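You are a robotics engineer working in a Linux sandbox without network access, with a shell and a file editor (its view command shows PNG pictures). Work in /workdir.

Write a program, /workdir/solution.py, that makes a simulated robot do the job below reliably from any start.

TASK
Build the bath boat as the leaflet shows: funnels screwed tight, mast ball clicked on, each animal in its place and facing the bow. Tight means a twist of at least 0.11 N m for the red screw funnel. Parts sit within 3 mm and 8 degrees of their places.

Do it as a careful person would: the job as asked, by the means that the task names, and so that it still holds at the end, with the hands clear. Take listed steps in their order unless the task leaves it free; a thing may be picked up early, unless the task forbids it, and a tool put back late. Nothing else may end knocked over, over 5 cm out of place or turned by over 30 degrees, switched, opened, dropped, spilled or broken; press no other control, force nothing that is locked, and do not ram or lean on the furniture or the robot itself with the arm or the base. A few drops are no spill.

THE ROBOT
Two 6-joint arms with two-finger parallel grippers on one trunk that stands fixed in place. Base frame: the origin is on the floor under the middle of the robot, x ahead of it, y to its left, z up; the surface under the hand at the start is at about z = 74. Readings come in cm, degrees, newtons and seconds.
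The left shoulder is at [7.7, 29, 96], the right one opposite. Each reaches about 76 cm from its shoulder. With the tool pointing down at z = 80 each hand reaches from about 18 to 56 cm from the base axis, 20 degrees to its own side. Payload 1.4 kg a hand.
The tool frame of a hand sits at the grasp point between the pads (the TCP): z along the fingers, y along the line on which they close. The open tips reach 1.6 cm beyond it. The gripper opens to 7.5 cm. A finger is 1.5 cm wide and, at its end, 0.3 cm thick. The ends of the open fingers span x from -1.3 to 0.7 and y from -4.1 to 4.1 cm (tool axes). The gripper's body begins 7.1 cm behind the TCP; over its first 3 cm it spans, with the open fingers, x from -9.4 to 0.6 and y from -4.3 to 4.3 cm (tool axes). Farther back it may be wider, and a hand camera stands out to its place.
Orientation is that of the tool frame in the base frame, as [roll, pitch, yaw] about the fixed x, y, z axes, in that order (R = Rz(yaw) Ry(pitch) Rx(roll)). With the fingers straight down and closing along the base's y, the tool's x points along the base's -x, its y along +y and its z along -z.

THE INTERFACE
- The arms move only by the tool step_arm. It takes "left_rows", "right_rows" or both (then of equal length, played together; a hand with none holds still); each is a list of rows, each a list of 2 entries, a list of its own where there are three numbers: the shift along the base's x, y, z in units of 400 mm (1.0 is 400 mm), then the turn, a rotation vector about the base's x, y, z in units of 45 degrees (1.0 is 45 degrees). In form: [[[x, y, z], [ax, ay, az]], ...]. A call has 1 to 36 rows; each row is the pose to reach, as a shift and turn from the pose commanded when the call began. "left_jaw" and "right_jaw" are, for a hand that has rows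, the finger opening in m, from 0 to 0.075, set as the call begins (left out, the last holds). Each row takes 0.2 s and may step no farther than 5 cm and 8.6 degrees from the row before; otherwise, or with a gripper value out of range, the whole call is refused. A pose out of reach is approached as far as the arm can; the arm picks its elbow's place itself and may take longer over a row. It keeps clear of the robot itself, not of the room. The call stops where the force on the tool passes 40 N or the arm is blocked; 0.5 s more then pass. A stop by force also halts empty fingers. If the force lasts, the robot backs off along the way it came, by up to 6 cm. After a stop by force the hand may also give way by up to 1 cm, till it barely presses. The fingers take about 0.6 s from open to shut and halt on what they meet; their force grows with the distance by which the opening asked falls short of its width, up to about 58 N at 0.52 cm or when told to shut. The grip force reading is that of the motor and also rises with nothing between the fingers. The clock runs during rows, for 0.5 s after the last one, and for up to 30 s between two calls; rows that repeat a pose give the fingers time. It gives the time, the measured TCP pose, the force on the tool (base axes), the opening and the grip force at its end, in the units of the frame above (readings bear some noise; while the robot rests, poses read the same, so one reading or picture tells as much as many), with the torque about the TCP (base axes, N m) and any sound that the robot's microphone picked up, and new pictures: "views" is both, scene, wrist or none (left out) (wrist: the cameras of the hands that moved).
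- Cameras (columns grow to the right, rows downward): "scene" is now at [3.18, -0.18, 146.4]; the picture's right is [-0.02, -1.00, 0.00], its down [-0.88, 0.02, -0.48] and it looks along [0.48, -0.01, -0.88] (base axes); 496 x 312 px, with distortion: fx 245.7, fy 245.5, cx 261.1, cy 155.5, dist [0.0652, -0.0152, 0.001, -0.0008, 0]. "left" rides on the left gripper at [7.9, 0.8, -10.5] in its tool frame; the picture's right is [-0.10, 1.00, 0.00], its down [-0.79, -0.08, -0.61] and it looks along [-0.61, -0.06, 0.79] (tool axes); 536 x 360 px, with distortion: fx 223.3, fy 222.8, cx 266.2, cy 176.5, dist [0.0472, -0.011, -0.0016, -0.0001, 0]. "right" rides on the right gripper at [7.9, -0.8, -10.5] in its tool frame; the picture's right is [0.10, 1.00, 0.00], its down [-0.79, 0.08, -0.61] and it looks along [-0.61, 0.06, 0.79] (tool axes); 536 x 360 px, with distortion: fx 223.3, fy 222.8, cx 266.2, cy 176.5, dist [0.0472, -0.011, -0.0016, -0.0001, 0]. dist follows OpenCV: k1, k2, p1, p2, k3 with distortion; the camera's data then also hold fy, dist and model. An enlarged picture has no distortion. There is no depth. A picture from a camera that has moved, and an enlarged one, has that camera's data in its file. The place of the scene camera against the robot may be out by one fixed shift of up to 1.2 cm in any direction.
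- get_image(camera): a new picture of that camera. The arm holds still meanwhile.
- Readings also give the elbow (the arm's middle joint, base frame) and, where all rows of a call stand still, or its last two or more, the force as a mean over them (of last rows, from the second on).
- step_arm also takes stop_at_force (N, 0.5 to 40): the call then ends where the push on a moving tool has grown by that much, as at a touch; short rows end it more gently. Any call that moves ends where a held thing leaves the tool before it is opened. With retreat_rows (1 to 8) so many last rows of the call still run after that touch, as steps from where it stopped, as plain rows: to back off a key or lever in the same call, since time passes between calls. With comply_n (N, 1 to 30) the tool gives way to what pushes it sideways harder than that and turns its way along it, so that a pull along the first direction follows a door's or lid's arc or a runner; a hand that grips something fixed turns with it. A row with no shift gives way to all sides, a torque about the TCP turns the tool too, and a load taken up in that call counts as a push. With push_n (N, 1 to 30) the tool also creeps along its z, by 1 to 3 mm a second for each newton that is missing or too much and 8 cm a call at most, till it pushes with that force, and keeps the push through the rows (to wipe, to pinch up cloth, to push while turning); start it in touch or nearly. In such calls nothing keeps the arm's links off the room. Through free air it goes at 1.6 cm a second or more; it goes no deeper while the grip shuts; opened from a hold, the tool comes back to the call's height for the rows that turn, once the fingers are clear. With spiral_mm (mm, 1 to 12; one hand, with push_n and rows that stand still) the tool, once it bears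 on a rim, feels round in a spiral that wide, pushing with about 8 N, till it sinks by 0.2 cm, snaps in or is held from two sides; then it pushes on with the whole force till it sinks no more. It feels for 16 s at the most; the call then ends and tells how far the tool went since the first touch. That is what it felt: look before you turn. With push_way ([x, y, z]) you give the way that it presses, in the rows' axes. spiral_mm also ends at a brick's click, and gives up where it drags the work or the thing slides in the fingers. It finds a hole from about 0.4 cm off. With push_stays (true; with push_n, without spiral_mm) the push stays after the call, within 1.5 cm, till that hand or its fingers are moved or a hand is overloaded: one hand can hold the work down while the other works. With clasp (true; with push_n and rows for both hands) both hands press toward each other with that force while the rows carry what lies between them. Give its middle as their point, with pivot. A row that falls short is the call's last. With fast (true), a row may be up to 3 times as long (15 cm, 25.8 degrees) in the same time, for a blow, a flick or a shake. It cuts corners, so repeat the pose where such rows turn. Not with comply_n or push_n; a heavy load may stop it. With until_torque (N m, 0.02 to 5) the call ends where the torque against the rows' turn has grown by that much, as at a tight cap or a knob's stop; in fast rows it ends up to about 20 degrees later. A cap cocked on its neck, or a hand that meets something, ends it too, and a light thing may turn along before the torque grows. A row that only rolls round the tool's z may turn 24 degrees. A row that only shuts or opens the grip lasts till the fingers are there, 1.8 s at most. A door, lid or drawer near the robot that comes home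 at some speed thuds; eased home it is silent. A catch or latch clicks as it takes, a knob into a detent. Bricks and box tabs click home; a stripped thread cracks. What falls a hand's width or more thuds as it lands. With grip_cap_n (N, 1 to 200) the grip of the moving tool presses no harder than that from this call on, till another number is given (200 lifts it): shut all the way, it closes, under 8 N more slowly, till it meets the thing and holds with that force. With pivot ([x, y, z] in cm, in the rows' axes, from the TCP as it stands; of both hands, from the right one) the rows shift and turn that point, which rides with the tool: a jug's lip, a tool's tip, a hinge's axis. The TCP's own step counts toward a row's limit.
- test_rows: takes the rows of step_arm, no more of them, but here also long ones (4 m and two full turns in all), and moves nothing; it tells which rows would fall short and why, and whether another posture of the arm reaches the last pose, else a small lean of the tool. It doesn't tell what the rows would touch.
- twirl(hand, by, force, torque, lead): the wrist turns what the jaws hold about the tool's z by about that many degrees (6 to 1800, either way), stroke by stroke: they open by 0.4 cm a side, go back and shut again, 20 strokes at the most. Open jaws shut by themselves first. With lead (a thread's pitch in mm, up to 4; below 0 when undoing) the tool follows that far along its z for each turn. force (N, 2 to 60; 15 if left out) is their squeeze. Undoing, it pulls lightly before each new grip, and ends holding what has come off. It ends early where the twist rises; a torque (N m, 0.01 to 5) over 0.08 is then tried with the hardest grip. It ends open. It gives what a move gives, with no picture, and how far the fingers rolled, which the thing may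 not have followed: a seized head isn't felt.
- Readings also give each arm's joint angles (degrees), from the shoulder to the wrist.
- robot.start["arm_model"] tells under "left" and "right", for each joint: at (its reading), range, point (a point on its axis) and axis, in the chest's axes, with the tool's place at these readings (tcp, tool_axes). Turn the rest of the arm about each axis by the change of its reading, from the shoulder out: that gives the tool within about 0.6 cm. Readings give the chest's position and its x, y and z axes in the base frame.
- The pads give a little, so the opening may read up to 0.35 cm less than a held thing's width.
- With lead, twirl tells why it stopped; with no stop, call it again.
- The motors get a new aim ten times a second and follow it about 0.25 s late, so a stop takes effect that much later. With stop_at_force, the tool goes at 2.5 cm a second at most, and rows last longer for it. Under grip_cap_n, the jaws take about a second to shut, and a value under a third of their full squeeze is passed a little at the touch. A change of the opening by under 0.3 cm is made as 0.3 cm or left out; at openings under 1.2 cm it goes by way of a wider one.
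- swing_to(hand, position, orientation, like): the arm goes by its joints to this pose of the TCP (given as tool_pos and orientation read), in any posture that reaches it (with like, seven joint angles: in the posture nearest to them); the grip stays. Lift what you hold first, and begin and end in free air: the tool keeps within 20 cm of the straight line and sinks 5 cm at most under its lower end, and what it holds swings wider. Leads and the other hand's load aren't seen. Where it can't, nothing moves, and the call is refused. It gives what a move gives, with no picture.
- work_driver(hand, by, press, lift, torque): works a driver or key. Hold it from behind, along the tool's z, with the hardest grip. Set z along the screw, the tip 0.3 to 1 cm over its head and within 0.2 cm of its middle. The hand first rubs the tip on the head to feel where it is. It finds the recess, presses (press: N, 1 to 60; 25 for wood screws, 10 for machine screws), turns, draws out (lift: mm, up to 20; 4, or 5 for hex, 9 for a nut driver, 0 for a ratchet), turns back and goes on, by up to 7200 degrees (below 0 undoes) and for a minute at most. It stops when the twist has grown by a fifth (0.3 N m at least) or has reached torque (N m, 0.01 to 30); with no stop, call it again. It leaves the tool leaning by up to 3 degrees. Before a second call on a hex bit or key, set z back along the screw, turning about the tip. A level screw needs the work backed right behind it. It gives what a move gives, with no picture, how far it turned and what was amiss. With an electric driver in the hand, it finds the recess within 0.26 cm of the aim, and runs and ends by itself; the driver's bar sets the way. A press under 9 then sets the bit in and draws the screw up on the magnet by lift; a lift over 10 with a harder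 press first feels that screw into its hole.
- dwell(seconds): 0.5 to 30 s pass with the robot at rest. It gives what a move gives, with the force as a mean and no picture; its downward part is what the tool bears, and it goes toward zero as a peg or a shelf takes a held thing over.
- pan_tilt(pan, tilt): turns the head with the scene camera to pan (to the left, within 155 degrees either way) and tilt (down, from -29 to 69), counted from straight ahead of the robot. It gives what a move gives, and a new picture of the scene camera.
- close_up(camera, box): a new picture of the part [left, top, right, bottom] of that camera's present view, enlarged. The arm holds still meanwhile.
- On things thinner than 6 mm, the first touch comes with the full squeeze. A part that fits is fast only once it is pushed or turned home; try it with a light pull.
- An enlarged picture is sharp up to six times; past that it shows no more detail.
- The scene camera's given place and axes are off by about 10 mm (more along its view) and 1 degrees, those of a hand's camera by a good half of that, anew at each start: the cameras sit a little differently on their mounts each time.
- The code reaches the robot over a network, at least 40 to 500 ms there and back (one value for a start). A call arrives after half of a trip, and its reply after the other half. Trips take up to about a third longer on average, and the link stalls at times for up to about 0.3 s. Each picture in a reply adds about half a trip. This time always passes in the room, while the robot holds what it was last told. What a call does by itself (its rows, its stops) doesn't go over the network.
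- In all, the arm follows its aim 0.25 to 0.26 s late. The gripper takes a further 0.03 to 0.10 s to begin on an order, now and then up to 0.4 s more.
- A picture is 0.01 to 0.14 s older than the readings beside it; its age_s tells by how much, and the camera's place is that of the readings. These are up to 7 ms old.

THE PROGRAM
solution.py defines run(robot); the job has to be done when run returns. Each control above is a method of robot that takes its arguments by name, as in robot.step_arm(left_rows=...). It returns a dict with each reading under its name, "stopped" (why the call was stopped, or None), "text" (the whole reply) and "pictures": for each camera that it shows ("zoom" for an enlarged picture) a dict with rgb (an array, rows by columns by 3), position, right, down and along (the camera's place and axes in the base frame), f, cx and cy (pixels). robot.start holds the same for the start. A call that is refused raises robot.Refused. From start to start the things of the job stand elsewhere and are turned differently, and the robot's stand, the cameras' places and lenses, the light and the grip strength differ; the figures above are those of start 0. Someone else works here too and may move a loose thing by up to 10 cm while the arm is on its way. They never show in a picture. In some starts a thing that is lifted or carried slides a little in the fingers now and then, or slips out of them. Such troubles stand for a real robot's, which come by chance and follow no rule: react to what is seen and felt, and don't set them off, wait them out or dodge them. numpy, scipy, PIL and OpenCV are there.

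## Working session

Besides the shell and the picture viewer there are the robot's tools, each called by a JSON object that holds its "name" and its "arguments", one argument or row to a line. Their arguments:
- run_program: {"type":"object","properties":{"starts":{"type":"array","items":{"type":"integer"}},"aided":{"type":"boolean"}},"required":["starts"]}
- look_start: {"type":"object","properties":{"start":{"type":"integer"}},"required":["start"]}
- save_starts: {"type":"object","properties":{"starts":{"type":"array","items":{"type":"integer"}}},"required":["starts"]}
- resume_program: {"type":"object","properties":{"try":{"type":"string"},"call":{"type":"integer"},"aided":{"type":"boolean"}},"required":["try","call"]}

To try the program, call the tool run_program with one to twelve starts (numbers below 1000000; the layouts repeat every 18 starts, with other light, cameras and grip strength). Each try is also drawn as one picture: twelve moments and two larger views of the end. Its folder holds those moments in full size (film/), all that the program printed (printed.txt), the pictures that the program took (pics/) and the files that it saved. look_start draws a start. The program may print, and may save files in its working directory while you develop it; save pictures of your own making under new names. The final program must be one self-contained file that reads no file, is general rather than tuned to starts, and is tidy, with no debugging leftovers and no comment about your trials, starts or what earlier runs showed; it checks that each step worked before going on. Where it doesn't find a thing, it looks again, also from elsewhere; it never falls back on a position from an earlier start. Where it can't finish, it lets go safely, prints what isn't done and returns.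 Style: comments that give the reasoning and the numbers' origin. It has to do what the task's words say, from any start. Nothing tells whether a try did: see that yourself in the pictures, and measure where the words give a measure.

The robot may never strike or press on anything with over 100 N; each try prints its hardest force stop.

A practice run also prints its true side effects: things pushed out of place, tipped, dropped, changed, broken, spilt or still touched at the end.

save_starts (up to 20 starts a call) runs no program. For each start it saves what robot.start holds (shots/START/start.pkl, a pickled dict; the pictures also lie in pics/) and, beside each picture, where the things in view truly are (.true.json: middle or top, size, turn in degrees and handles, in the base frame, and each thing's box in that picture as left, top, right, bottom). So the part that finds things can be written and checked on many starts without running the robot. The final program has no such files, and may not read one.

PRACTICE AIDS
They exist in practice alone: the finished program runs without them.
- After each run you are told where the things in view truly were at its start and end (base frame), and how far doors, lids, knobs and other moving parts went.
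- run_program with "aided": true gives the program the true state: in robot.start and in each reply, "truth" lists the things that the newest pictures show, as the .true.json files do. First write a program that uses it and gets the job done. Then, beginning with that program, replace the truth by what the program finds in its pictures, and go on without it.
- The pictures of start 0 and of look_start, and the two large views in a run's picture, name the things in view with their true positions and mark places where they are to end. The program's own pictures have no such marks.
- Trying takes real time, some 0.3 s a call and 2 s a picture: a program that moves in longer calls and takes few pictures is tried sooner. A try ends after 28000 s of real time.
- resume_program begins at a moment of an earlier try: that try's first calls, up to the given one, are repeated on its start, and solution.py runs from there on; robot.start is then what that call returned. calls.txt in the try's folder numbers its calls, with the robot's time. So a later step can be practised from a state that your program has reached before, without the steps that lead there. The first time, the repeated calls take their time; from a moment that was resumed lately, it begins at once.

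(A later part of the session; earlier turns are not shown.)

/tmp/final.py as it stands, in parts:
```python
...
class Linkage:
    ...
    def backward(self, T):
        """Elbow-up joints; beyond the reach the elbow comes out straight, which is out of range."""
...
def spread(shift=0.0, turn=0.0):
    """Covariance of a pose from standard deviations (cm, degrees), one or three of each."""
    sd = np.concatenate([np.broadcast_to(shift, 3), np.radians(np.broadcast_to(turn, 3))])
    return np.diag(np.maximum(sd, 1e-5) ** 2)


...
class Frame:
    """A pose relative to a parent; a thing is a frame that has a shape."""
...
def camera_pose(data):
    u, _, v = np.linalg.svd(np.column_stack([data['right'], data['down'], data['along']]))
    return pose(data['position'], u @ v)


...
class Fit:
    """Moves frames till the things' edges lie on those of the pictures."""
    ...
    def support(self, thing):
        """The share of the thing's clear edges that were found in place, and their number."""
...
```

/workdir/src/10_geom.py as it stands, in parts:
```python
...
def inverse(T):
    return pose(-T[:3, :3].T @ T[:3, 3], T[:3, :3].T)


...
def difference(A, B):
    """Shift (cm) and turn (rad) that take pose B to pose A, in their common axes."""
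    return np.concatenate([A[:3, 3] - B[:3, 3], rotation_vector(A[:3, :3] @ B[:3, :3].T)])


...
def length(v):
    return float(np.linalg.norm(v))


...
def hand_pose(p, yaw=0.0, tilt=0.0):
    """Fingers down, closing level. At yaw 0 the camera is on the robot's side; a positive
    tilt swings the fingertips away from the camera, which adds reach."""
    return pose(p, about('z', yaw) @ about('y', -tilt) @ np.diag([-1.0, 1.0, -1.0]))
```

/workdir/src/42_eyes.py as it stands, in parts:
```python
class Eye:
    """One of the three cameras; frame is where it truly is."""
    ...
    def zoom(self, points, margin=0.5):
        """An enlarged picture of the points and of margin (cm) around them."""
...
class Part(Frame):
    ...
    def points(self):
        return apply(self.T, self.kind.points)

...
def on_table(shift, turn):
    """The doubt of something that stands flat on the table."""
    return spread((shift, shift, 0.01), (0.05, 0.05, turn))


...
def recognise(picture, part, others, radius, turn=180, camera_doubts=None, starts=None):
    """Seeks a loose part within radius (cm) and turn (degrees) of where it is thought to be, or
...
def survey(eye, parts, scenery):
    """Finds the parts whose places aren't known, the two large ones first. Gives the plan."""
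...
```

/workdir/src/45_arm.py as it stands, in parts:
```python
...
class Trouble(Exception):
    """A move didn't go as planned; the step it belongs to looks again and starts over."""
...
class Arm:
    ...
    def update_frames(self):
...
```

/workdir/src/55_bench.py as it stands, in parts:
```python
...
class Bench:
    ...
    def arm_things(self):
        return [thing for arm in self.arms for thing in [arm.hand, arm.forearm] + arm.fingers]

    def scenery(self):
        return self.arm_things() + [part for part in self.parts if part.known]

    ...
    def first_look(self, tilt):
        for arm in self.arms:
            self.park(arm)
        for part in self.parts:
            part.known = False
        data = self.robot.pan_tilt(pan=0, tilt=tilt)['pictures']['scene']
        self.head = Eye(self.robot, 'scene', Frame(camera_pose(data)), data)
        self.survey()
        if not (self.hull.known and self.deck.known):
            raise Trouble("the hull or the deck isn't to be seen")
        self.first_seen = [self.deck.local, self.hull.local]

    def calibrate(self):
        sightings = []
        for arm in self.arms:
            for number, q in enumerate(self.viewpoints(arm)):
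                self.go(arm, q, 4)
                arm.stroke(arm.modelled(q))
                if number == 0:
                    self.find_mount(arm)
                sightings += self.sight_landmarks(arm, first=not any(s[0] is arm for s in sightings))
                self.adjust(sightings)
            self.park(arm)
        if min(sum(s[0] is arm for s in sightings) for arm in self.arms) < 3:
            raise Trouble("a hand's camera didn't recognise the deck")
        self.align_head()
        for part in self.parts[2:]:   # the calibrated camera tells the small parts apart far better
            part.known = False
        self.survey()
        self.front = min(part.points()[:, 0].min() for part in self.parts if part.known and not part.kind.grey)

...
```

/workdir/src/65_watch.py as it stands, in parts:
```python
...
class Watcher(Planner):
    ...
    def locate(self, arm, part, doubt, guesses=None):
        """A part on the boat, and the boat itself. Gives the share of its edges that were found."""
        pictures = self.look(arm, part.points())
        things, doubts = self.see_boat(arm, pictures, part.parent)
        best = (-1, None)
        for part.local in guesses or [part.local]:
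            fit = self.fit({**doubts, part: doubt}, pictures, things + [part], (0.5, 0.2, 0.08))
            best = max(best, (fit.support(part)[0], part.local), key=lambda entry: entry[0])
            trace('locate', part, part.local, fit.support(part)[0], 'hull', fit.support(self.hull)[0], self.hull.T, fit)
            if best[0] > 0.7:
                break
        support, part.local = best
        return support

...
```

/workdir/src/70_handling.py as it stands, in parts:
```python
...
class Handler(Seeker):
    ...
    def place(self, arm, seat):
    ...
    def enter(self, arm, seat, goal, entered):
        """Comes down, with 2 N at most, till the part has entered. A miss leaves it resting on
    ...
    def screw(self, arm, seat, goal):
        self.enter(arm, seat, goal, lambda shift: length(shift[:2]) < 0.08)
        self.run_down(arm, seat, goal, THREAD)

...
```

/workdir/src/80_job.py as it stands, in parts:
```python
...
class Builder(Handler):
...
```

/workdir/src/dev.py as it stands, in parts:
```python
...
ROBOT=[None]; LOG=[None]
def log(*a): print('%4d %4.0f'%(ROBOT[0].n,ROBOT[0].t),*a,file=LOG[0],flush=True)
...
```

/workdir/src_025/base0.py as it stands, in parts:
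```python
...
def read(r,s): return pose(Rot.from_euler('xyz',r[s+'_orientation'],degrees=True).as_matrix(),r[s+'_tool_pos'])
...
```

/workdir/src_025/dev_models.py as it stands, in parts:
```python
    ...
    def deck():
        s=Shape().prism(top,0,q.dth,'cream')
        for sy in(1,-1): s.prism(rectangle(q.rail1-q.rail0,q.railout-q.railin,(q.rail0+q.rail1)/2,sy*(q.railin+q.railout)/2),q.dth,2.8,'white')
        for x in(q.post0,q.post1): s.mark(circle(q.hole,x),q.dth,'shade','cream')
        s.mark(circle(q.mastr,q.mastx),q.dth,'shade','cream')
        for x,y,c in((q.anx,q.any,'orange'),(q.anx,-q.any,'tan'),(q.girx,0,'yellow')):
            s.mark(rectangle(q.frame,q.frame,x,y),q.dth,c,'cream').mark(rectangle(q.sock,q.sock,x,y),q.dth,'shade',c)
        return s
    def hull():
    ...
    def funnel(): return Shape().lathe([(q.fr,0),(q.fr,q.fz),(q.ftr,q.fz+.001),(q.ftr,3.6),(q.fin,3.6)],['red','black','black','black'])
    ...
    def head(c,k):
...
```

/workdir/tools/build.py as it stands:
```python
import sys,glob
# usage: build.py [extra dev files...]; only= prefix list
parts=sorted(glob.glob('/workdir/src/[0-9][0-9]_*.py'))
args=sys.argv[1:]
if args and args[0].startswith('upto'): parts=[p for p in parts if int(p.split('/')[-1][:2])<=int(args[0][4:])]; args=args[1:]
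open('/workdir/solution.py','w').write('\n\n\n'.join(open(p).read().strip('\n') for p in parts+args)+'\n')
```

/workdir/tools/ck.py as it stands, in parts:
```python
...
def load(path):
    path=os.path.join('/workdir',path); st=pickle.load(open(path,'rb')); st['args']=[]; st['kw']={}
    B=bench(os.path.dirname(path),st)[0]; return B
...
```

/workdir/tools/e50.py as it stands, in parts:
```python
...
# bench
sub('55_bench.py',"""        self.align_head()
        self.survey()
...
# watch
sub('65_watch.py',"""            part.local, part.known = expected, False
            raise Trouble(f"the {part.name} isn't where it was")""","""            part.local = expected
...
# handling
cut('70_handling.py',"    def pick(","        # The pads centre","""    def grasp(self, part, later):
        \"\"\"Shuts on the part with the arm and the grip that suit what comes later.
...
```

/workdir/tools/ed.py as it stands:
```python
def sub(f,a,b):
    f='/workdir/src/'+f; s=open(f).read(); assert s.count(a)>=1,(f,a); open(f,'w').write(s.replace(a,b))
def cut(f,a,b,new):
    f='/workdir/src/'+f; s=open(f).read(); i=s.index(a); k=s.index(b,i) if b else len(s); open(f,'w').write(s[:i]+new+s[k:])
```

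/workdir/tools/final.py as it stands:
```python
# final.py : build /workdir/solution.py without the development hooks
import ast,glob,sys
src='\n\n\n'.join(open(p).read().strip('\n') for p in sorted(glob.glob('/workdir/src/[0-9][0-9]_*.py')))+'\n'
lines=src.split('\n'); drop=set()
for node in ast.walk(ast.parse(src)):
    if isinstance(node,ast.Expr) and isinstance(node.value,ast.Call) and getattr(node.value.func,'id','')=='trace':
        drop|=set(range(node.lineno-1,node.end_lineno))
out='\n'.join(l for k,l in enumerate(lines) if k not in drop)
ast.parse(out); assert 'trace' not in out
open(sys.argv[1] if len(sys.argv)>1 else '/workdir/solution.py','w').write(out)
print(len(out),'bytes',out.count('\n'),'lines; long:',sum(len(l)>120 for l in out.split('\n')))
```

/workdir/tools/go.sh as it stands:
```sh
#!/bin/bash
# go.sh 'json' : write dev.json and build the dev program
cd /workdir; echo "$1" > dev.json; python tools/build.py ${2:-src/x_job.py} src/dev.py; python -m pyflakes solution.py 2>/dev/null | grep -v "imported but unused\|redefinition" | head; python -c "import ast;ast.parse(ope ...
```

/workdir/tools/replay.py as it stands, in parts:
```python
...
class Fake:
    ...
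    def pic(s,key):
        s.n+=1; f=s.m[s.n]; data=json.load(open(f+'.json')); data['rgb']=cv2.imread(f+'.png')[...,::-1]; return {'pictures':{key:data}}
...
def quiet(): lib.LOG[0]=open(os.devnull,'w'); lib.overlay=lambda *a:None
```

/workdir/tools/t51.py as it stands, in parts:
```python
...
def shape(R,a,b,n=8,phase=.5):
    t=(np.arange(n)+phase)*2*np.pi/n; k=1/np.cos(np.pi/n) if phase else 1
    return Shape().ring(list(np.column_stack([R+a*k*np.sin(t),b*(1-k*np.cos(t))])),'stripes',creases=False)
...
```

```bash
cd /workdir && python - <<'E'
import cv2,numpy as np
ims=[cv2.imread(f'runs/036_start64/fits/{n}_head.jpg') for n in ('0097','0192','0286')]
w=max(i.shape[1] for i in ims)
cv2.imwrite('pics/a.png',np.hstack([np.pad(i,((0,max(x.shape[0] for x in ims)-i.shape[0]),(0,0),(0,0))) for i in ims]))
E
sed -n 1,52p runs/036_start64/log.txt | sed "s/ \+/ /g; s/MISSING.*//" | cut -c1-190
```

```text
 0 0 ===== 0 setup
 7 9 survey [('hull', array([ 63.7, -10.2])), ('deck', array([31.8, -1.7]))] hull 0.41; deck 0.50 
 39 9 survey [] wheel 0.53; ballast 0.68; cabin 0.51; roof 0.26; mast 0.60; buoy 0.60; fox body 0.69; buoy 0.55 
 47 42 mount left [ 0.58 -0.35 -0.15] [ 0.4 0. -0.3] 0.85
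 47 42 mount left [ 0.58 -0.35 -0.15] [ 0.4 0. -0.3] 0.85
 47 42 mount left [ 0.58 -0.35 -0.15] [ 0.4 0. -0.3] 0.85
 48 42 landmark left hull 0.48 178
 51 50 landmark left hull 0.17 232
 57 61 landmark left hull 0.33 133
 60 68 landmark left hull 0.24 228
 63 74 landmark left hull 0.26 230
 66 79 landmark left hull 0.17 193
 76 99 mount right [-0.15 -0.31 -0.56] [0.3 0.1 0.1] 0.96
 76 99 mount right [-0.15 -0.31 -0.56] [0.3 0.1 0.1] 0.96
 76 99 mount right [-0.15 -0.31 -0.56] [0.3 0.1 0.1] 0.96
 77 99 landmark right hull 0.16 214
 97 144 adjust [0.5 0.1 0.4 0.3 0.5 1.3 0. 0.1 0.2 0.3 0.4 0.4 0.3 0.5] [-0.41 0.05 0.37 -2.26 -2.28 1.26 0.04 0.05 -1.03 -0.31 0.28 0.42 -0.24] [ 0.1 -0.04 0.16 -2.78 -0.69 -1.6 0.04 0.06 -
 97 144 head [0. 0. 0.] [0. 0. 0.] 0.88 0.34
 97 144 TROUBLE the deck or the hull has been moved
 102 145 survey [('deck', array([31.9, -1.7]))] hull 0.27; deck 0.50 
 134 145 survey [] wheel 0.67; cabin 0.51; roof 0.30; mast 0.62; buoy 0.55; lion head 0.69; buoy 0.55 
 142 176 mount left [ 0.58 -0.35 -0.16] [ 0.3 0.1 -0.2] 0.92
 142 176 mount left [ 0.58 -0.35 -0.16] [ 0.3 0.1 -0.2] 0.92
 142 176 mount left [ 0.58 -0.35 -0.16] [ 0.3 0.1 -0.2] 0.91
 143 176 landmark left hull 0.54 159
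 146 185 landmark left hull 0.10 226
 149 190 landmark left hull 0.33 105
 155 202 landmark left hull 0.30 274
 158 208 landmark left hull 0.10 217
 161 214 landmark left hull 0.14 201
 171 233 mount right [-0.15 -0.32 -0.54] [0.3 0.1 0.1] 0.85
 171 233 mount right [-0.15 -0.32 -0.54] [0.3 0.1 0.1] 0.85
 171 233 mount right [-0.15 -0.33 -0.54] [0.3 0.1 0.1] 0.85
 172 233 landmark right hull 0.27 158
 184 260 landmark right hull 0.49 224
 190 273 landmark right hull 0.34 135
 192 278 adjust [0.5 0.3 0.1 0.3 0.1 0.4 0.1 0.2 0.2 0.3 0.2 0.3 0.2 0.6] [-0.29 0.08 0.31 -2.02 -2.31 1.3 0.04 0.05 -0.51 -0.28 0.17 0.28 -0.32] [ 0.07 -0. 0.25 -2.9 -0.75 -1.58 0.04 0.06 -
 192 278 head [0. 0. 0.] [0. 0. 0.] 0.88 0.06
 192 278 TROUBLE the deck or the hull has been moved
 197 280 survey [('hull', array([64.6, -9.8])), ('deck', array([31.8, -1.7]))] hull 0.37; deck 0.54 
 228 280 survey [] wheel 0.02; cabin 0.52; roof 0.26; mast 0.62; buoy 0.60; fox head 0.68; lion head 0.64; buoy 0.50 
 236 311 mount left [ 0.56 -0.35 -0.13] [ 0.3 0.2 -0.2] 0.84
 236 311 mount left [ 0.56 -0.35 -0.13] [ 0.3 0.2 -0.2] 0.84
 236 311 mount left [ 0.56 -0.35 -0.13] [ 0.3 0.2 -0.2] 0.84
 265 367 mount right [-0.16 -0.32 -0.54] [0.3 0.1 0.1] 0.88
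 265 367 mount right [-0.16 -0.32 -0.54] [0.3 0.1 0.1] 0.88
 265 367 mount right [-0.16 -0.32 -0.54] [0.3 0.1 0.1] 0.88
 286 411 adjust [0.1 0.3 0. 0.2 0.4 0.3 0.2 0.1 0.2 0.3 0.6 0.3 0.3 0.4] [-0.42 0.24 0.48 -2.13 -2.29 1.13 0.05 0.05 -1.03 -0.32 0.11 0.08 -0.66] [-0.01 -0.11 0.37 -3.18 -0.96 -1.63 0.04 0.0
 286 411 head [0. 0. 0.] [0. 0. 0.] 0.85 0.68
 288 411 survey [] 
 319 411 survey [] roof 0.69; buoy 0.69; buoy 0.67 
 319 411 CHECKPOINT 1 call 319
```

View /workdir/pics/a.png

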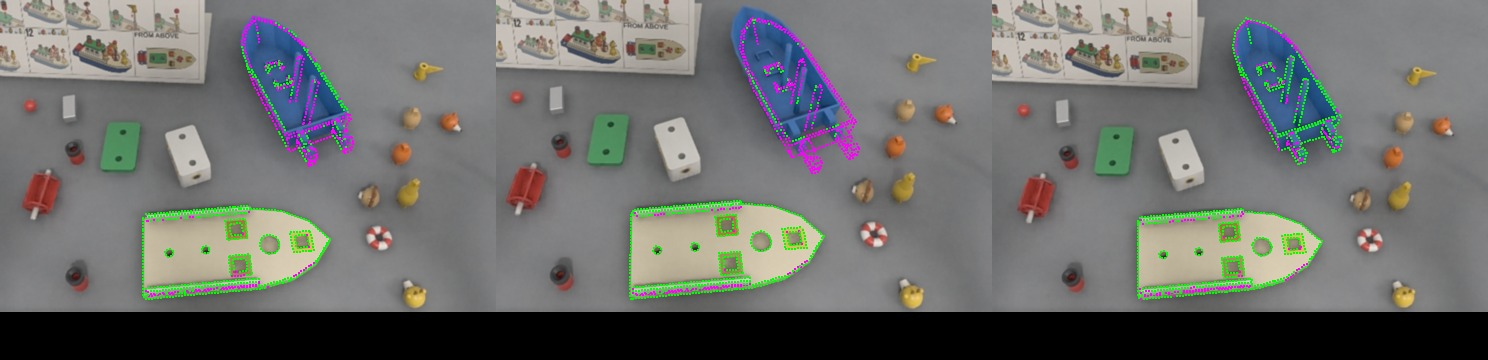

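```bash
cd /workdir && sed -n '50,248p' src/42_eyes.py
```

```text
def on_table(shift, turn):
    """The doubt of something that stands flat on the table."""
    return spread((shift, shift, 0.01), (0.05, 0.05, turn))


def colour_share(picture, thing, others):
    """How much of what should be seen of the thing has its colours and stands out from the ground."""
    outline = picture.project(apply(thing.T, thing.shape.vertices))
    axes = np.linspace(np.maximum(outline.min(0) - 4, 0), np.minimum(outline.max(0) + 4, picture.size - 1), 28).T
    grid = np.stack(np.meshgrid(*axes), -1).reshape(-1, 2)
    index, depth, paint, owner = cast(picture, [thing] + [other for other in others if other is not thing], grid)
    paints = nearest_paint(len(grid), index, depth, np.where(owner == 0, paint, PAINT['any']))
    ground = paints == PAINT['table']
    seen = ~ground & (paints != PAINT['any'])
    if seen.sum() < 8:
        return 0.0
    features = colour_features(picture.colours(grid[None])[0])
    match = paint_match(features[seen], paints[seen])
    if ground.sum() > 8:
        match *= np.clip(np.linalg.norm(features[seen] - np.median(features[ground], 0), axis=1) / 0.15, 0, 1)
    return float(match.mean())


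def standing(T):
    return lean_of(T) < 20


def recognise(picture, part, others, radius, turn=180, camera_doubts=None, starts=None):
    """Seeks a loose part within radius (cm) and turn (degrees) of where it is thought to be, or
    of each of the starts. Leaves it at the best place and gives that place's merit, 0 to 1."""
    kind = part.kind
    step = 5 if kind.radius > 10 else 10 if kind.radius > 2.7 else 20
    best, results, tried = (0.0, {part: part.local}), [], []
    for part.local in starts or [part.local]:
        half = min(turn, kind.symmetry / 2 if standing(part.T) else 180)
        yaws = np.arange(-half, half + 1, step) if half > ROUND / 2 else [0]
        results += seek(picture, part, others, radius, yaws, max(0.12, kind.radius / 35))
    for score, T in sorted(results, key=lambda result: -result[0]):
        if len(tried) == (8 if starts else 3) or tried and score < 0.75 * tried[0][0]:
            break
        if all(length(difference(T @ same, other)[3:]) > math.radians(2 * step)
               for _, other in tried for same in kind.turns):
            tried.append((score, T))
            part.local, reach = T, max(0.25, kind.radius / 18)
            doubt = on_table(1, 0.01 if kind.symmetry == ROUND else 10)
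            if not standing(T):
                doubt = about_point(spread((1, 1, 0.1), (6, 6, 10)), -T[:3, :3] @ kind.middle)
            doubts = {part: doubt, **(camera_doubts or {})}
            fit = Fit(doubts, [([picture], [part], others)], (reach, reach / 2.5), 90)
            support, count = fit.support(part)
            merit = support * min(1, count / 30) * math.sqrt(colour_share(picture, part, others))
            merit *= 1 if standing(T) else 0.9   # some look the same either way up
            best = max(best, (merit, {frame: frame.local for frame in doubts}), key=lambda entry: entry[0])
            fit.undo()
    for frame, local in best[1].items():
        frame.local = local
    return best[0]


def square_up(picture, part, others):
    """From above, only the faint edges of its square peg tell how an animal's body is turned.
    They stand out from the grain once the steps are summed along each edge."""
    start, shape, scores = part.local, part.shape, {}
    straight = shape.sharp & (np.linalg.norm(np.diff(shape.vertices[shape.edges], axis=1)[:, 0], axis=1) > 0.6)
    shifts = np.stack(np.meshgrid(*[np.arange(-4, 5)] * 2), -1).reshape(-1, 1, 2)
    for yaw in range(-45, 45, 3):
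        part.local = start @ upright(0, 0, 0, yaw)
        outline = Outline(picture, part, [part] + [other for other in others if other is not part])
        members = outline.edge[:, None] == np.flatnonzero(straight)
        a, b = [np.log(picture.colours(outline.found + shifts + side * outline.normal).sum(-1) + 24)
                for side in (1.5, -1.5)]
        counts = members.sum(0)
        scores[yaw] = (np.tanh(np.abs((a - b) @ members) / (counts + 3) / 0.15) @ counts).max() / (counts.sum() + 40)
    part.local = start @ upright(0, 0, 0, max(scores, key=scores.get))


def visible(lens, camera, points, things):
    """Which of the points a camera would see from that pose."""
    picture, X = copy.copy(lens), apply(inverse(camera), points)
    picture.frame = Frame(camera)
    index, depth, _, _ = cast(picture, things, picture.pixels(X))
    inside = ((picture.pixels(X) > 0) & (picture.pixels(X) < picture.size)).all(1)
    return inside & ~np.isin(np.arange(len(X)), index[depth < X[index, 2] - 0.3])


class Plan:
    """The table from straight above, put together from pictures; rows run along x."""

    CELL, NEAR, FAR, SIDE = 0.25, 16, 88, 64

    def __init__(self, pictures):
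        self.picture = pictures[0]
        x, y = np.meshgrid(np.arange(self.NEAR, self.FAR, self.CELL), np.arange(-self.SIDE, self.SIDE, self.CELL),
                           indexing='ij')
        self.points = np.stack([x, y, np.full(x.shape, TABLE + 1)], -1)
        self.rgb, self.seen = np.zeros(x.shape + (3,), np.float32), np.zeros(x.shape, bool)
        for picture in pictures:
            pixels = picture.project(self.points)
            inside = ((pixels > 1) & (pixels < picture.size - 2)).all(-1)
            self.rgb[inside] = picture.colours(pixels)[inside]
            self.seen |= inside
        self.table = np.median(self.rgb[self.seen], 0)
        self.features = colour_features(self.rgb)
        change = self.features - colour_features(self.table)
        self.lightness, self.chroma = change[..., 0], np.hypot(change[..., 1], change[..., 2])

    def disc(self, radius):
        return cv2.getStructuringElement(cv2.MORPH_ELLIPSE, (2 * int(radius / self.CELL) + 1,) * 2)

    def cover(self, things):
        """The cells that these things hide, or that no picture shows."""
        mask = np.zeros(self.seen.shape, np.uint8)
        for thing in things:
            pixels = self.picture.project(apply(thing.T, thing.shape.vertices))
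            cells = (self.picture.on_plane(pixels, TABLE + 1)[:, 1::-1] - (-self.SIDE, self.NEAR)) / self.CELL
            cv2.fillConvexPoly(mask, cv2.convexHull(np.clip(cells, -5000, 5000).astype(np.int32)), 1)
        return (cv2.dilate(mask, self.disc(0.5)) > 0) | ~self.seen

    def closed(self, mask, radius):
        return cv2.morphologyEx(mask.astype(np.uint8), cv2.MORPH_CLOSE, self.disc(radius))

    def foreign(self, things):
        """Cells that are plainly not table; darker ones may be shadows."""
        return self.closed(((self.lightness > 0.13) | (self.chroma > 0.08)) & ~self.cover(things), 1)

    def beyond(self, things):
        """The leaflet and the floor: foreign patches far wider than any loose part."""
        return cv2.morphologyEx(self.foreign(things), cv2.MORPH_OPEN, self.disc(7))

    def patches(self, mask, least):
        """Middles and inner radii of the patches whose inner radius is at least that (cm)."""
        depth = cv2.GaussianBlur(cv2.distanceTransform(mask, cv2.DIST_L2, 5) * self.CELL, (0, 0), 4 * least)
        peaks = np.argwhere((depth > least) & (depth == cv2.dilate(depth, self.disc(1))))
        found = []
        for cell in sorted(map(tuple, peaks), key=lambda cell: -depth[cell]):
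            if all(length(self.points[cell] - point) > 1.3 * size + 1 for point, size in found):
                found.append((self.points[cell], depth[cell]))
        return found

    def spots(self, things, kinds):
        """For each patch that none of the things explains, the kinds whose size and colours it has."""
        free = ~self.cover(things)
        coloured = (self.chroma > 0.11) & free
        if min(kind.radius for kind in kinds) > 10:
            searches = [(self.closed(coloured, 1.3), 2.5, kinds)]
        else:
            free &= self.beyond(things) == 0
            plain = np.where(free & ~coloured, self.lightness, 0)
            ground = cv2.medianBlur((plain * 200 + 128).clip(0, 255).astype(np.uint8), 55) / 200 - 0.64
            pale = free & ~coloured & (plain > ground + 0.075) & (ground < 0.08)
            searches = [(self.closed(coloured & free, 0.8), 0.33, [kind for kind in kinds if not kind.grey]),
                        (self.closed(pale, 0.8), 0.5, [kind for kind in kinds if kind.grey])]
        for mask, least, sought in searches:
            for spot, size in self.patches(mask, least):
                near = self.features[np.linalg.norm(self.points - spot, axis=-1) < max(size, 0.8)]
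                yield spot, [kind for kind in sought if 0.3 * kind.girth < size < 1.6 * kind.girth + 0.4 and np.mean(
                    np.max([paint_match(near, paint) for paint in kind.paints], 0) > 0.4) > 0.3]

    def walls(self, things):
        """The leaflet as a row of upright blocks, 30 cm high; floor beside the table is none."""
        mask = self.foreign(things) & cv2.dilate(self.beyond(things), self.disc(5))
        blocks = []
        for first in range(0, mask.shape[1], 12):
            rows = np.flatnonzero(mask[:, first:first + 12].sum(1) > 3)
            if len(rows) and self.points[rows[0], first, 0] > 45:
                x, y = self.points[rows[0], first, :2]
                blocks.append((x + 10, y + 1.5, 1, 0, TABLE + 30, 10.5, 1.5, 0))
        return np.array(blocks, np.float32).reshape(-1, 8)


def survey(eye, parts, scenery):
    """Finds the parts whose places aren't known, the two large ones first. Gives the plan."""
    plan = Plan([eye.zoom([(x, y, TABLE) for x in (Plan.NEAR, Plan.FAR) for y in (-2 * side, side * Plan.SIDE)])
                 for side in (1, -1)])
    for large in (True, False):
        wanted = [part for part in parts if not part.known and (part.kind.radius > 10) == large]
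        others = scenery + [part for part in parts if part.known]
        candidates = []
        sample = {part.kind: part for part in wanted}
        for spot, kinds in plan.spots(others, list(sample)) if wanted else []:
            picture = eye.zoom([spot], 22 if large else 11) if kinds else None
            for kind in kinds:
                part = sample[kind]
                at = picture.on_plane(picture.project(spot), TABLE + kind.bulk)
                part.parent, part.local = None, upright(at[0], at[1], TABLE)
                merit = recognise(picture, part, others, 1.5 + kind.radius / 3)
                merit -= 0.25 * sum(length(part.T[:2, 3] - place) < 3 for place in kind.doubted)
                candidates.append((merit, part.name, part.local, colour_share(picture, part, others)))
        taken = []
        for merit, name, T, share in sorted(candidates, key=lambda candidate: -candidate[0]):
            part = next((part for part in wanted if part.name == name and not part.known), None)
            # The large two can't be mistaken, but fit badly as long as the camera isn't calibrated.
            if part and merit > (0.15 if large else 0.4) and all(
                    length(T[:3, 3] - other.T[:3, 3]) > other.kind.girth + 1 for other in taken):
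                part.local, part.known, part.share = T, True, share
                taken.append(part)
        trace('survey', candidates, parts, plan)
    return plan
```

```bash
cd /workdir && sed -n '241,330p' src/40_vision.py; for d in runs/03[0-6]_*; do sed -n 2p $d/log.txt | sed "s/ MISSING.*//; s/array//g; s/ \+/ /g" | grep -o "hull 0.*\|deck 0.*" | sed "s|^|$d |"; done
```

```text
class Fit:
    """Moves frames till the things' edges lie on those of the pictures."""

    def __init__(self, doubts, views, reaches, most=260):
        """doubts: the frames that may move, each with its covariance in its parent's axes.
        views: rows of (pictures, things, other things that may hide them).
        reaches: how far (cm) edges are looked for in each round."""
        pairs = [(picture, thing, list(dict.fromkeys([*things, *others])))
                 for pictures, things, others in views for picture in pictures for thing in things]
        self.doubts, self.free = doubts, list(doubts)
        self.prior = [frame.local for frame in self.free]
        for reach in reaches:
            self.outlines = [Outline(*pair, most) for pair in pairs]
            self.outlines = [outline for outline in self.outlines if len(outline.points) > 3]
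            pairs = [pair for pair in pairs if any(pair[:2] == (o.picture, o.thing) for o in self.outlines)]
            for repeat in range(2):
                for outline in self.outlines:
                    outline.search(reach)
                for share in (1.0, 0.5, 0.3)[repeat:]:
                    self._step(share)

    def undo(self):
        for frame, prior in zip(self.free, self.prior):
            frame.local = prior

    def equations(self, outline, width):
        r, world, slope = outline.residuals()
        sigma = outline.tolerance()
        weight = outline.weight / (1 + (r / max(width * 0.6, 1.3 * sigma)) ** 2) ** 2
        # Errors along an outline are shared, so it counts as 40 independent points at most.
        weight *= min(1.0, 40 / len(r)) / sigma ** 2
        J = np.zeros((len(r), 6 * len(self.free)))
        of_thing, of_camera = outline.thing.lineage(), outline.picture.frame.lineage()
        for n, frame in enumerate(self.free):
            sign = (frame in of_thing) - (frame in of_camera)
            if sign:
                axes = np.eye(3) if frame.parent is None else frame.parent.T[:3, :3]
                J[:, 6 * n:6 * n + 3] = sign * slope @ axes
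                J[:, 6 * n + 3:6 * n + 6] = sign * np.cross(world - frame.T[:3, 3], slope) @ axes
        return J, r, weight

    def prior_equations(self):
        H, g = np.zeros((6 * len(self.free),) * 2), np.zeros(6 * len(self.free))
        for n, (frame, prior) in enumerate(zip(self.free, self.prior)):
            block = slice(6 * n, 6 * n + 6)
            H[block, block] = np.linalg.inv(self.doubts[frame])
            g[block] = H[block, block] @ difference(prior, frame.local)
        return H, g

    def _step(self, share):
        H, g = self.prior_equations()
        for outline in self.outlines:
            J, r, weight = self.equations(outline, share * outline.reach)
            # Blur or the model may make a whole outline too wide: that much is not read as depth.
            rim = weight * outline.border
            wider = J.T @ rim / (rim.sum() + (0.7 * outline.tolerance()) ** -2)
            H += J.T @ (J * weight[:, None]) - np.outer(wider, J.T @ rim)
            g += J.T @ (r * weight) - wider * (rim @ r)
        self.information = H
        for frame, d in zip(self.free, np.linalg.solve(H, g).reshape(-1, 6)):
            frame.local = nudged(frame.local, d)

    def doubt(self, frame):
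        n = 6 * self.free.index(frame)
        return np.linalg.inv(self.information)[n:n + 6, n:n + 6]

    def support(self, thing):
        """The share of the thing's clear edges that were found in place, and their number."""
        good = count = 0.0
        for outline in self.outlines:
            if outline.thing is thing:
                worth = np.where(outline.faint, 0.15, 1.0)
                close = np.abs(outline.residuals()[0]) < 2.5 * outline.tolerance()
                good += np.sum(worth * (close & (outline.weight > 0.2)))
                count += worth.sum()
        return good / max(count, 8.0), count


def seek(picture, thing, others, radius, yaws=(0,), grain=0.12):
    """Coarse search: slides the thing's outline over the picture, within radius (cm) of where
    it is thought to be and turned by each of the yaws. Gives (score, pose), the best first."""
    start = thing.local.copy()
    middle = thing.shape.vertices.mean(0)
    pivot = apply(start, (0, 0, middle[2]))
    distance = length(apply(thing.T, middle) - picture.frame.T[:3, 3])
    step = max(1.0, grain * picture.f / distance)
    small = cv2.resize(picture.rgb, None, fx=1 / step, fy=1 / step, interpolation=cv2.INTER_AREA)
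    n = int(radius * picture.f / distance / step) + 1
    features = np.pad(colour_features(small), ((n + 3, n + 3), (n + 3, n + 3), (0, 0)), mode='edge')
    matches, results = {}, []
runs/031_start37 hull 0.65
runs/031_start39 hull 0.56
runs/031_start40 hull 0.59; deck 0.61
runs/031_start41 hull 0.55
runs/031_start44 hull 0.51; deck 0.55
runs/031_start45 hull 0.55
runs/032_start49 hull 0.56; deck 0.51
runs/032_start51 hull 0.34; deck 0.50
runs/032_start53 hull 0.60; deck 0.70
runs/032_start55 hull 0.50; deck 0.60
runs/032_start57 hull 0.69
runs/032_start60 hull 0.70
runs/032_start61 hull 0.44; deck 0.64
runs/035_start115 hull 0.59; deck 0.69
runs/035_start63 hull 0.59
runs/035_start64 hull 0.34; deck 0.50
runs/035_start66 hull 0.41; deck 0.49
runs/036_start64 hull 0.41; deck 0.50
runs/036_start66 hull 0.39; deck 0.47sed: can't read runs/030_start18/log.txt: No such file or directory
sed: can't read runs/030_start19/log.txt: No such file or directory
```

```bash
cd /workdir && sed -n 1,27p src/42_eyes.py; cat tools/picmap.py; head -12 runs/036_start64/calls.txt | cut -c1-100; grep -n "def spread" -A8 src/10_geom.py
```

```text
class Eye:
    """One of the three cameras; frame is where it truly is."""

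    def __init__(self, robot, name, frame, data):
        self.robot, self.name, self.frame = robot, name, frame
        self.balance = colour_balance(data['rgb'])
        self.lens = Picture(data, frame, self.balance)
        self.k1, self.k2 = data['dist'][:2] if data.get('dist') is not None else (0, 0)

    def whole(self):
        return Picture(self.robot.get_image(camera=self.name)['pictures'][self.name], self.frame, self.balance)

    def zoom(self, points, margin=0.5):
        """An enlarged picture of the points and of margin (cm) around them."""
        lens = self.lens
        X = apply(inverse(self.frame.T), points)
        ideal = np.clip(lens.pixels(X) - lens.centre, -1.5 * lens.f, 1.5 * lens.f)
        r2 = np.sum(ideal ** 2, 1, keepdims=True) / lens.f ** 2
        pixels = np.clip(lens.centre + ideal * (1 + self.k1 * r2 + self.k2 * r2 ** 2), 0, lens.size)
        pad = margin * lens.f / max(np.median(X[:, 2]), 5)
        low, high = pixels.min(0) - pad, pixels.max(0) + pad
        size = lens.size * np.clip(((high - low) / lens.size).max(), 1 / 6, 1)   # sharp up to six times
        corner = np.clip((low + high - size) / 2, 0, lens.size - size)
        box = [round(float(v), 1) for v in (*corner, *(corner + size))]
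        return Picture(self.robot.close_up(camera=self.name, box=box)['pictures']['zoom'], self.frame, self.balance)


import glob,re
def picmap(d):
    calls=[int(l.split()[0]) for l in open(d+'/calls.txt') if re.search('close_up|get_image|pan_tilt',l)]
    files=[f[:-4] for f in sorted(glob.glob(d+'/pics/*.png'),key=lambda f:int(f.split('/')[-1].split('_')[0])) if '/000_' not in f]
    assert len(calls)==len(files),(len(calls),len(files))
    return dict(zip(calls,files))
1 4.5 s step_arm
2 7.8 s step_arm
3 9.1 s pan_tilt
4 9.4 s close_up
5 9.7 s close_up
6 10.0 s close_up
7 10.6 s close_up
8 11.2 s close_up
9 11.6 s close_up
10 12.0 s close_up
11 12.4 s close_up
12 13.3 s close_up
```

```bash
cd /workdir && cat > tools/t49.py <<'E'
from replay import *
import re,time
quiet()
def first(d):
    ck=pickle.load(open(d+'/ck01.pkl','rb')); r=Fake(d,ck['start'],0); B=Builder(r); lib.ROBOT[0]=r
    for a in B.arms:
        a.q=a.target=a.linkage.backward(hand_pose((22, 46 * a.sign, 98), 45 * a.sign, 15)); a.update_frames()
    L=open(d+'/log.txt').read().split('\n')
    heads=[int(l.split()[0]) for l in L if re.match(r' *\d+ +\d+ head ',l)]
    pans=[int(l.split()[0]) for l in open(d+'/calls.txt') if 'pan_tilt' in l]
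    for pan,hd in zip(pans,heads):
        r.n=pan-1; data=r.pic('scene')['pictures']['scene']
        B.head=Eye(r,'scene',Frame(camera_pose(data)),data)
        for p in B.parts: p.known=False
        survey(B.head,B.parts[:2],B.arm_things())
        if not(B.hull.known and B.deck.known): print('not seen'); continue
        truth=inverse(ck['parts'][1]['local'])@ck['parts'][0]['local']
        def err():
            e=difference(inverse(B.deck.T)@B.hull.T,truth); return '%5.2f %5.2f %4.1f'%(e[0],e[1],np.degrees(e[5]))
        out=[d[-12:],err()]
        r.n=hd-1; pic=B.head.zoom(B.deck.points(),2); cam=B.head.frame; T0=cam.local; t=time.time()
        for rnd in range(2):
            lm=[B.deck,B.hull][:rnd+1]
            fit=Fit({cam:spread((.01,.01,1.5),(1,1,.01)),**{p:on_table(3,4) for p in lm}},[([pic],lm,B.scenery())],(1.4,.7,.3),300)
            if rnd==0: m=recognise(pic,B.hull,B.scenery(),4,10); out.append('| m %.2f'%m)
            out+=['|',err(),'%.2f'%fit.support(lm[-1])[0]]
        e=difference(cam.local,T0); e2=difference(ck['headT'],T0)
        print(*out,'| dz %.1f (%.1f)'%(e[2],e2[2]),np.degrees(e[3:5]).round(1),np.degrees(e2[3:5]).round(1) if pan==pans[-1] else '','%.1fs'%(time.time()-t),flush=True)
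for d in sys.argv[1:]: first('/workdir/runs/'+d)
E
cd tools && python t49.py 036_start64 035_start64 036_start66 035_start115 035_start63 035_start62 036_start58 036_start65 036_start67 036_start187 2>&1 | tail -30; ls ../runs | tr '\n' ' '
```

```text
/036_start64 -0.21 -1.65  0.6 | m 0.65 | -0.08 -0.13  0.2 0.89 |  0.01 -0.02 -0.0 0.66 | dz 1.3 (0.7) [ 0.4 -0.7]  0.1s
/036_start64 -0.01 -2.36  1.0 | m 0.63 | -0.07 -0.12  0.1 0.89 | -0.01 -0.02 -0.0 0.67 | dz 1.2 (0.3) [ 0.4 -0.7]  0.1s
/036_start64 -0.50 -0.62  0.4 | m 0.66 | -0.07 -0.12  0.1 0.86 |  0.02 -0.02 -0.1 0.68 | dz 1.2 (1.2) [ 0.3 -0.7] [ 0.2 -0.7] 0.1s
/035_start64 -0.44 -0.67  0.8 | m 0.66 | -0.28  0.82  0.0 0.87 | -0.20  0.91 -0.1 0.69 | dz 1.3 (1.6) [ 0.3 -0.6] [0.  0.2] 0.1s
/036_start66 -0.20 -0.69 -0.2 | m 0.80 | -0.08 -0.10  0.2 0.89 | -0.02 -0.03  0.0 0.83 | dz 2.1 (2.0) [-0.5 -0.1] [-0.4 -0.3] 0.1s
035_start115  0.17 -0.30  0.2 | m 0.88 | -0.00 -0.02  0.0 0.93 |  0.00 -0.01  0.0 0.94 | dz 1.2 (1.1) [-0.3 -0.2] [-0.2 -0.2] 0.1s
/035_start63 -0.10  0.18 -0.4 | m 0.85 | -0.02  0.01  0.0 0.97 | -0.03 -0.00  0.1 0.91 | dz -0.5 (-0.6) [0.2 0.8] [0.2 0.7] 0.1s
/035_start62  0.16 -0.12 -0.3 | m 0.86 |  0.09 -0.05 -0.2 0.83 |  0.05 -0.03 -0.1 0.88 | dz 0.5 (0.4) [0.7 0.3] [0.5 0.2] 0.1s
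/036_start58  0.06  0.06 -0.1 | m 0.89 |  0.02 -0.08 -0.0 0.91 |  0.01 -0.03  0.0 0.94 | dz -0.6 (-0.6) [0.2 0.1] [0.2 0.1] 0.1s
/036_start65  0.06  0.12 -0.1 | m 0.83 | -0.04 -0.05  0.0 0.93 | -0.01 -0.01 -0.0 0.88 | dz -0.5 (-0.5) [0.1 0.2] [0.  0.1] 0.1s
/036_start67  0.11 -0.09  0.1 | m 0.85 |  0.04 -0.05  0.1 0.95 |  0.03 -0.05  0.0 0.92 | dz 0.2 (0.1) [0.6 0.1] [ 0.5 -0.1] 0.1s
036_start187  0.07 -0.25  0.0 | m 0.89 | -0.01 -0.04  0.0 0.95 | -0.01 -0.03  0.0 0.93 | dz 0.8 (0.8) [-0.1 -0.1] [-0.1 -0.1] 0.1s
005_start0 006_start14 006_start2 006_start6 009_start13 009_start2 009_start3 009_start8 010_start0 010_start1 010_start11 010_start15 010_start4 010_start5 010_start7 011_start0 011_start5 012_start6 013_start2 014_start2 015_start2 016_start2 017_start2 018_start2 019_start2 020_start2 021_start2 022_start2 022_start4 022_start9 023_start13 023_start2 023_start4 023_start7 023_start9 024_start18 024_start19 024_start21 024_start23 024_start24 024_start26 024_start28 024_start32 025_start19 025_start23 025_start24 025_start26 025_start28 025_start32 026_start23 026_start24 027_start19 027_start20 027_start21 027_start22 027_start23 027_start24 027_start25 027_start27 028_start0 028_start1 029_start20 029_start21 029_start22 029_start23 029_start25 029_start29 029_start30 029_start31 029_start33 029_start34 029_start35 029_start36 030_start18 030_start19 031_start37 031_start38 031_start39 031_start40 031_start41 031_start42 031_start43 031_start44 031_start45 031_start46 031_start47 031_start48 032_start49 032_start51 032_start52 032_start53 032_start54 032_start55 032_start56 032_start57 032_start59 032_start60 032_start61 032_start79 033_start115 033_start133 033_start151 033_start169 033_start187 033_start205 033_start25 033_start43 033_start61 033_start7 033_start79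 033_start97 034_start133 034_start151 034_start25 034_start61 034_start7 034_start79 035_start115 035_start169 035_start187 035_start50 035_start58 035_start62 035_start63 035_start64 035_start65 035_start66 035_start67 035_start97 036_start187 036_start50 036_start58 036_start62 036_start64 036_start65 036_start66 036_start67 
```

```bash
cd /workdir/tools && python t49.py 031_start40 031_start44 032_start49 032_start51 032_start55 032_start61 031_start39 031_start41 2>&1 | tail -12; python - <<'E'
from ed import *
cut('55_bench.py',"        self.survey()\n        if not (self.hull.known","    def calibrate(self):",'''        landmarks = [self.deck, self.hull]
        survey(self.head, landmarks, self.arm_things())
        if not (self.hull.known and self.deck.known):
            raise Trouble("the hull or the deck isn't to be seen")
        # The deck's size and shape tell the camera's height and tilt; only then does the hull fit well.
        picture = self.head.zoom(np.vstack([part.points() for part in landmarks]), 3)
        for things in (landmarks[:1], landmarks):
            doubts = {self.head.frame: spread((0.01, 0.01, 1.5), (1, 1, 0.01)), **dict.fromkeys(things, on_table(3, 4))}
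            Fit(doubts, [([picture], things, self.scenery())], (1.4, 0.7, 0.3), 300)
            recognise(picture, self.hull, self.scenery(), 4, 10)
        self.first_seen = [part.local for part in landmarks]
        self.survey()

''')
sub('65_watch.py','''            best = max(best, (fit.support(part)[0], part.local), key=lambda entry: entry[0])
''','''            # Nothing sinks below its seat, so a fit that does has taken one edge for another.
            sunk = part.local[2, 3] < part.home[2, 3] - 0.2
            best = max(best, (fit.support(part)[0] * (0.7 if sunk else 1), part.local), key=lambda entry: entry[0])
''')
sub('70_handling.py','''        self.enter(arm, seat, goal, lambda shift: length(shift[:2]) < 0.08)
''','''        rests = []

        def centred(shift):
            """The post's tip centres the funnel. Where the cameras are a millimetre out, that
            shows in two tries that end at the same place."""
            rests.append(shift[:2])
            steady = len(rests) > 1 and length(rests[-1] - rests[-2]) < 0.06
            return length(shift[:2]) < (0.16 if steady else 0.08)

        self.enter(arm, seat, goal, centred)
''')
E
cd /workdir; grep -n "\.home\b" src/[0-9]*.py | cut -c1-170
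```

```text
/031_start40 -0.11 -0.34  0.2 | m 0.87 | -0.02 -0.02 -0.0 0.93 | -0.02  0.01 -0.0 0.93 | dz 1.5 (1.4) [ 0.3 -0.2] [ 0.3 -0.3] 0.1s
/031_start44 -0.18 -0.68  0.4 | m 0.73 |  0.01 -0.16 -0.0 0.81 |  0.05 -0.03 -0.1 0.90 | dz 0.6 (0.6) [-0.5 -1.1] [-0.2 -1. ] 0.1s
/032_start49  0.25 -0.37  0.5 | m 0.88 |  0.01 -0.02  0.0 0.95 |  0.01 -0.03  0.0 0.94 | dz 1.8 (1.7) [0.3 0.2] [0.3 0. ] 0.1s
/032_start51  0.20 -0.52  0.4 | m 0.89 |  0.01 -0.02  0.1 0.98 |  0.01 -0.01  0.1 0.95 | dz 2.0 (1.9) [ 0.2 -0.2] [ 0.3 -0.3] 0.1s
/032_start55  0.20  0.54 -0.7 | m 0.85 | -0.01 -0.04  0.0 0.90 | -0.00 -0.03  0.0 0.86 | dz -1.0 (-1.1) [0. 1.] [0.  0.9] 0.1s
/032_start61 -0.25  0.28 -0.3 | m 0.87 |  0.00 -0.00  0.1 0.95 |  0.00 -0.01  0.1 0.94 | dz -1.1 (-1.1) [0.2 0.8] [0.1 0.7] 0.1s
/031_start39  0.14 -0.31  0.5 | m 0.90 | -0.00 -0.05  0.1 0.97 |  0.00 -0.02  0.1 0.94 | dz 1.2 (1.2) [ 0.4 -0.1] [ 0.4 -0.2] 0.1s
/031_start41 -0.06  0.21 -0.1 | m 0.88 | -0.01 -0.01  0.0 0.95 | -0.01 -0.01  0.0 0.94 | dz -0.9 (-0.9) [-0.3  0.3] [-0.3  0.3] 0.1s
src/42_eyes.py:34:        self.support = self.home = None   # what it goes on, and its seat there
src/65_watch.py:170:            part.local = levelled(part.local) if part is self.hull else part.home
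src/65_watch.py:223:            sunk = part.local[2, 3] < part.home[2, 3] - 0.2
src/65_watch.py:260:            spins = [part.home @ pose(seat.point, about('y', angle)) @ pose(-seat.point) for angle in (0, 15, 30, -15)]
src/65_watch.py:264:            support = self.locate(arm, part, spread(0.2, 3), [part.local, part.home, raised(part.home, seat.entry)])
src/67_search.py:59:        if part.home is not None:   # it may have dropped into its seat, or on to that seat's rim
src/70_handling.py:205:            part.support, part.home = seat.support, seat.local
src/70_handling.py:220:            part.local = part.home
src/70_handling.py:304:        seat = Seat(funnel.support, funnel.home)
src/80_job.py:96:            part.support, part.home = seat.support, seat.local
src/80_job.py:206:                self.let_go(arm, Seat(part.support, part.home))
src/80_job.py:225:                    self.let_go(arm, Seat(arm.held.support, arm.held.home))
```

```bash
cd /workdir && python tools/final.py /tmp/f.py && python tools/lint.py /tmp/f.py; tools/go.sh '{}'
```

```text
159177 bytes 3073 lines; long: 2
attrs never read []
consts []
2282         doubts = {**{looker.hand: self.hand_doubt(looker, 2) for looker in self.lookers(arm)}, **self.boat_doubts(things)}
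2346             fit = self.fit({frame: doubt / 4 for frame, doubt in doubts.items()}, pictures, things + [part], (0.2, 0.08))
```

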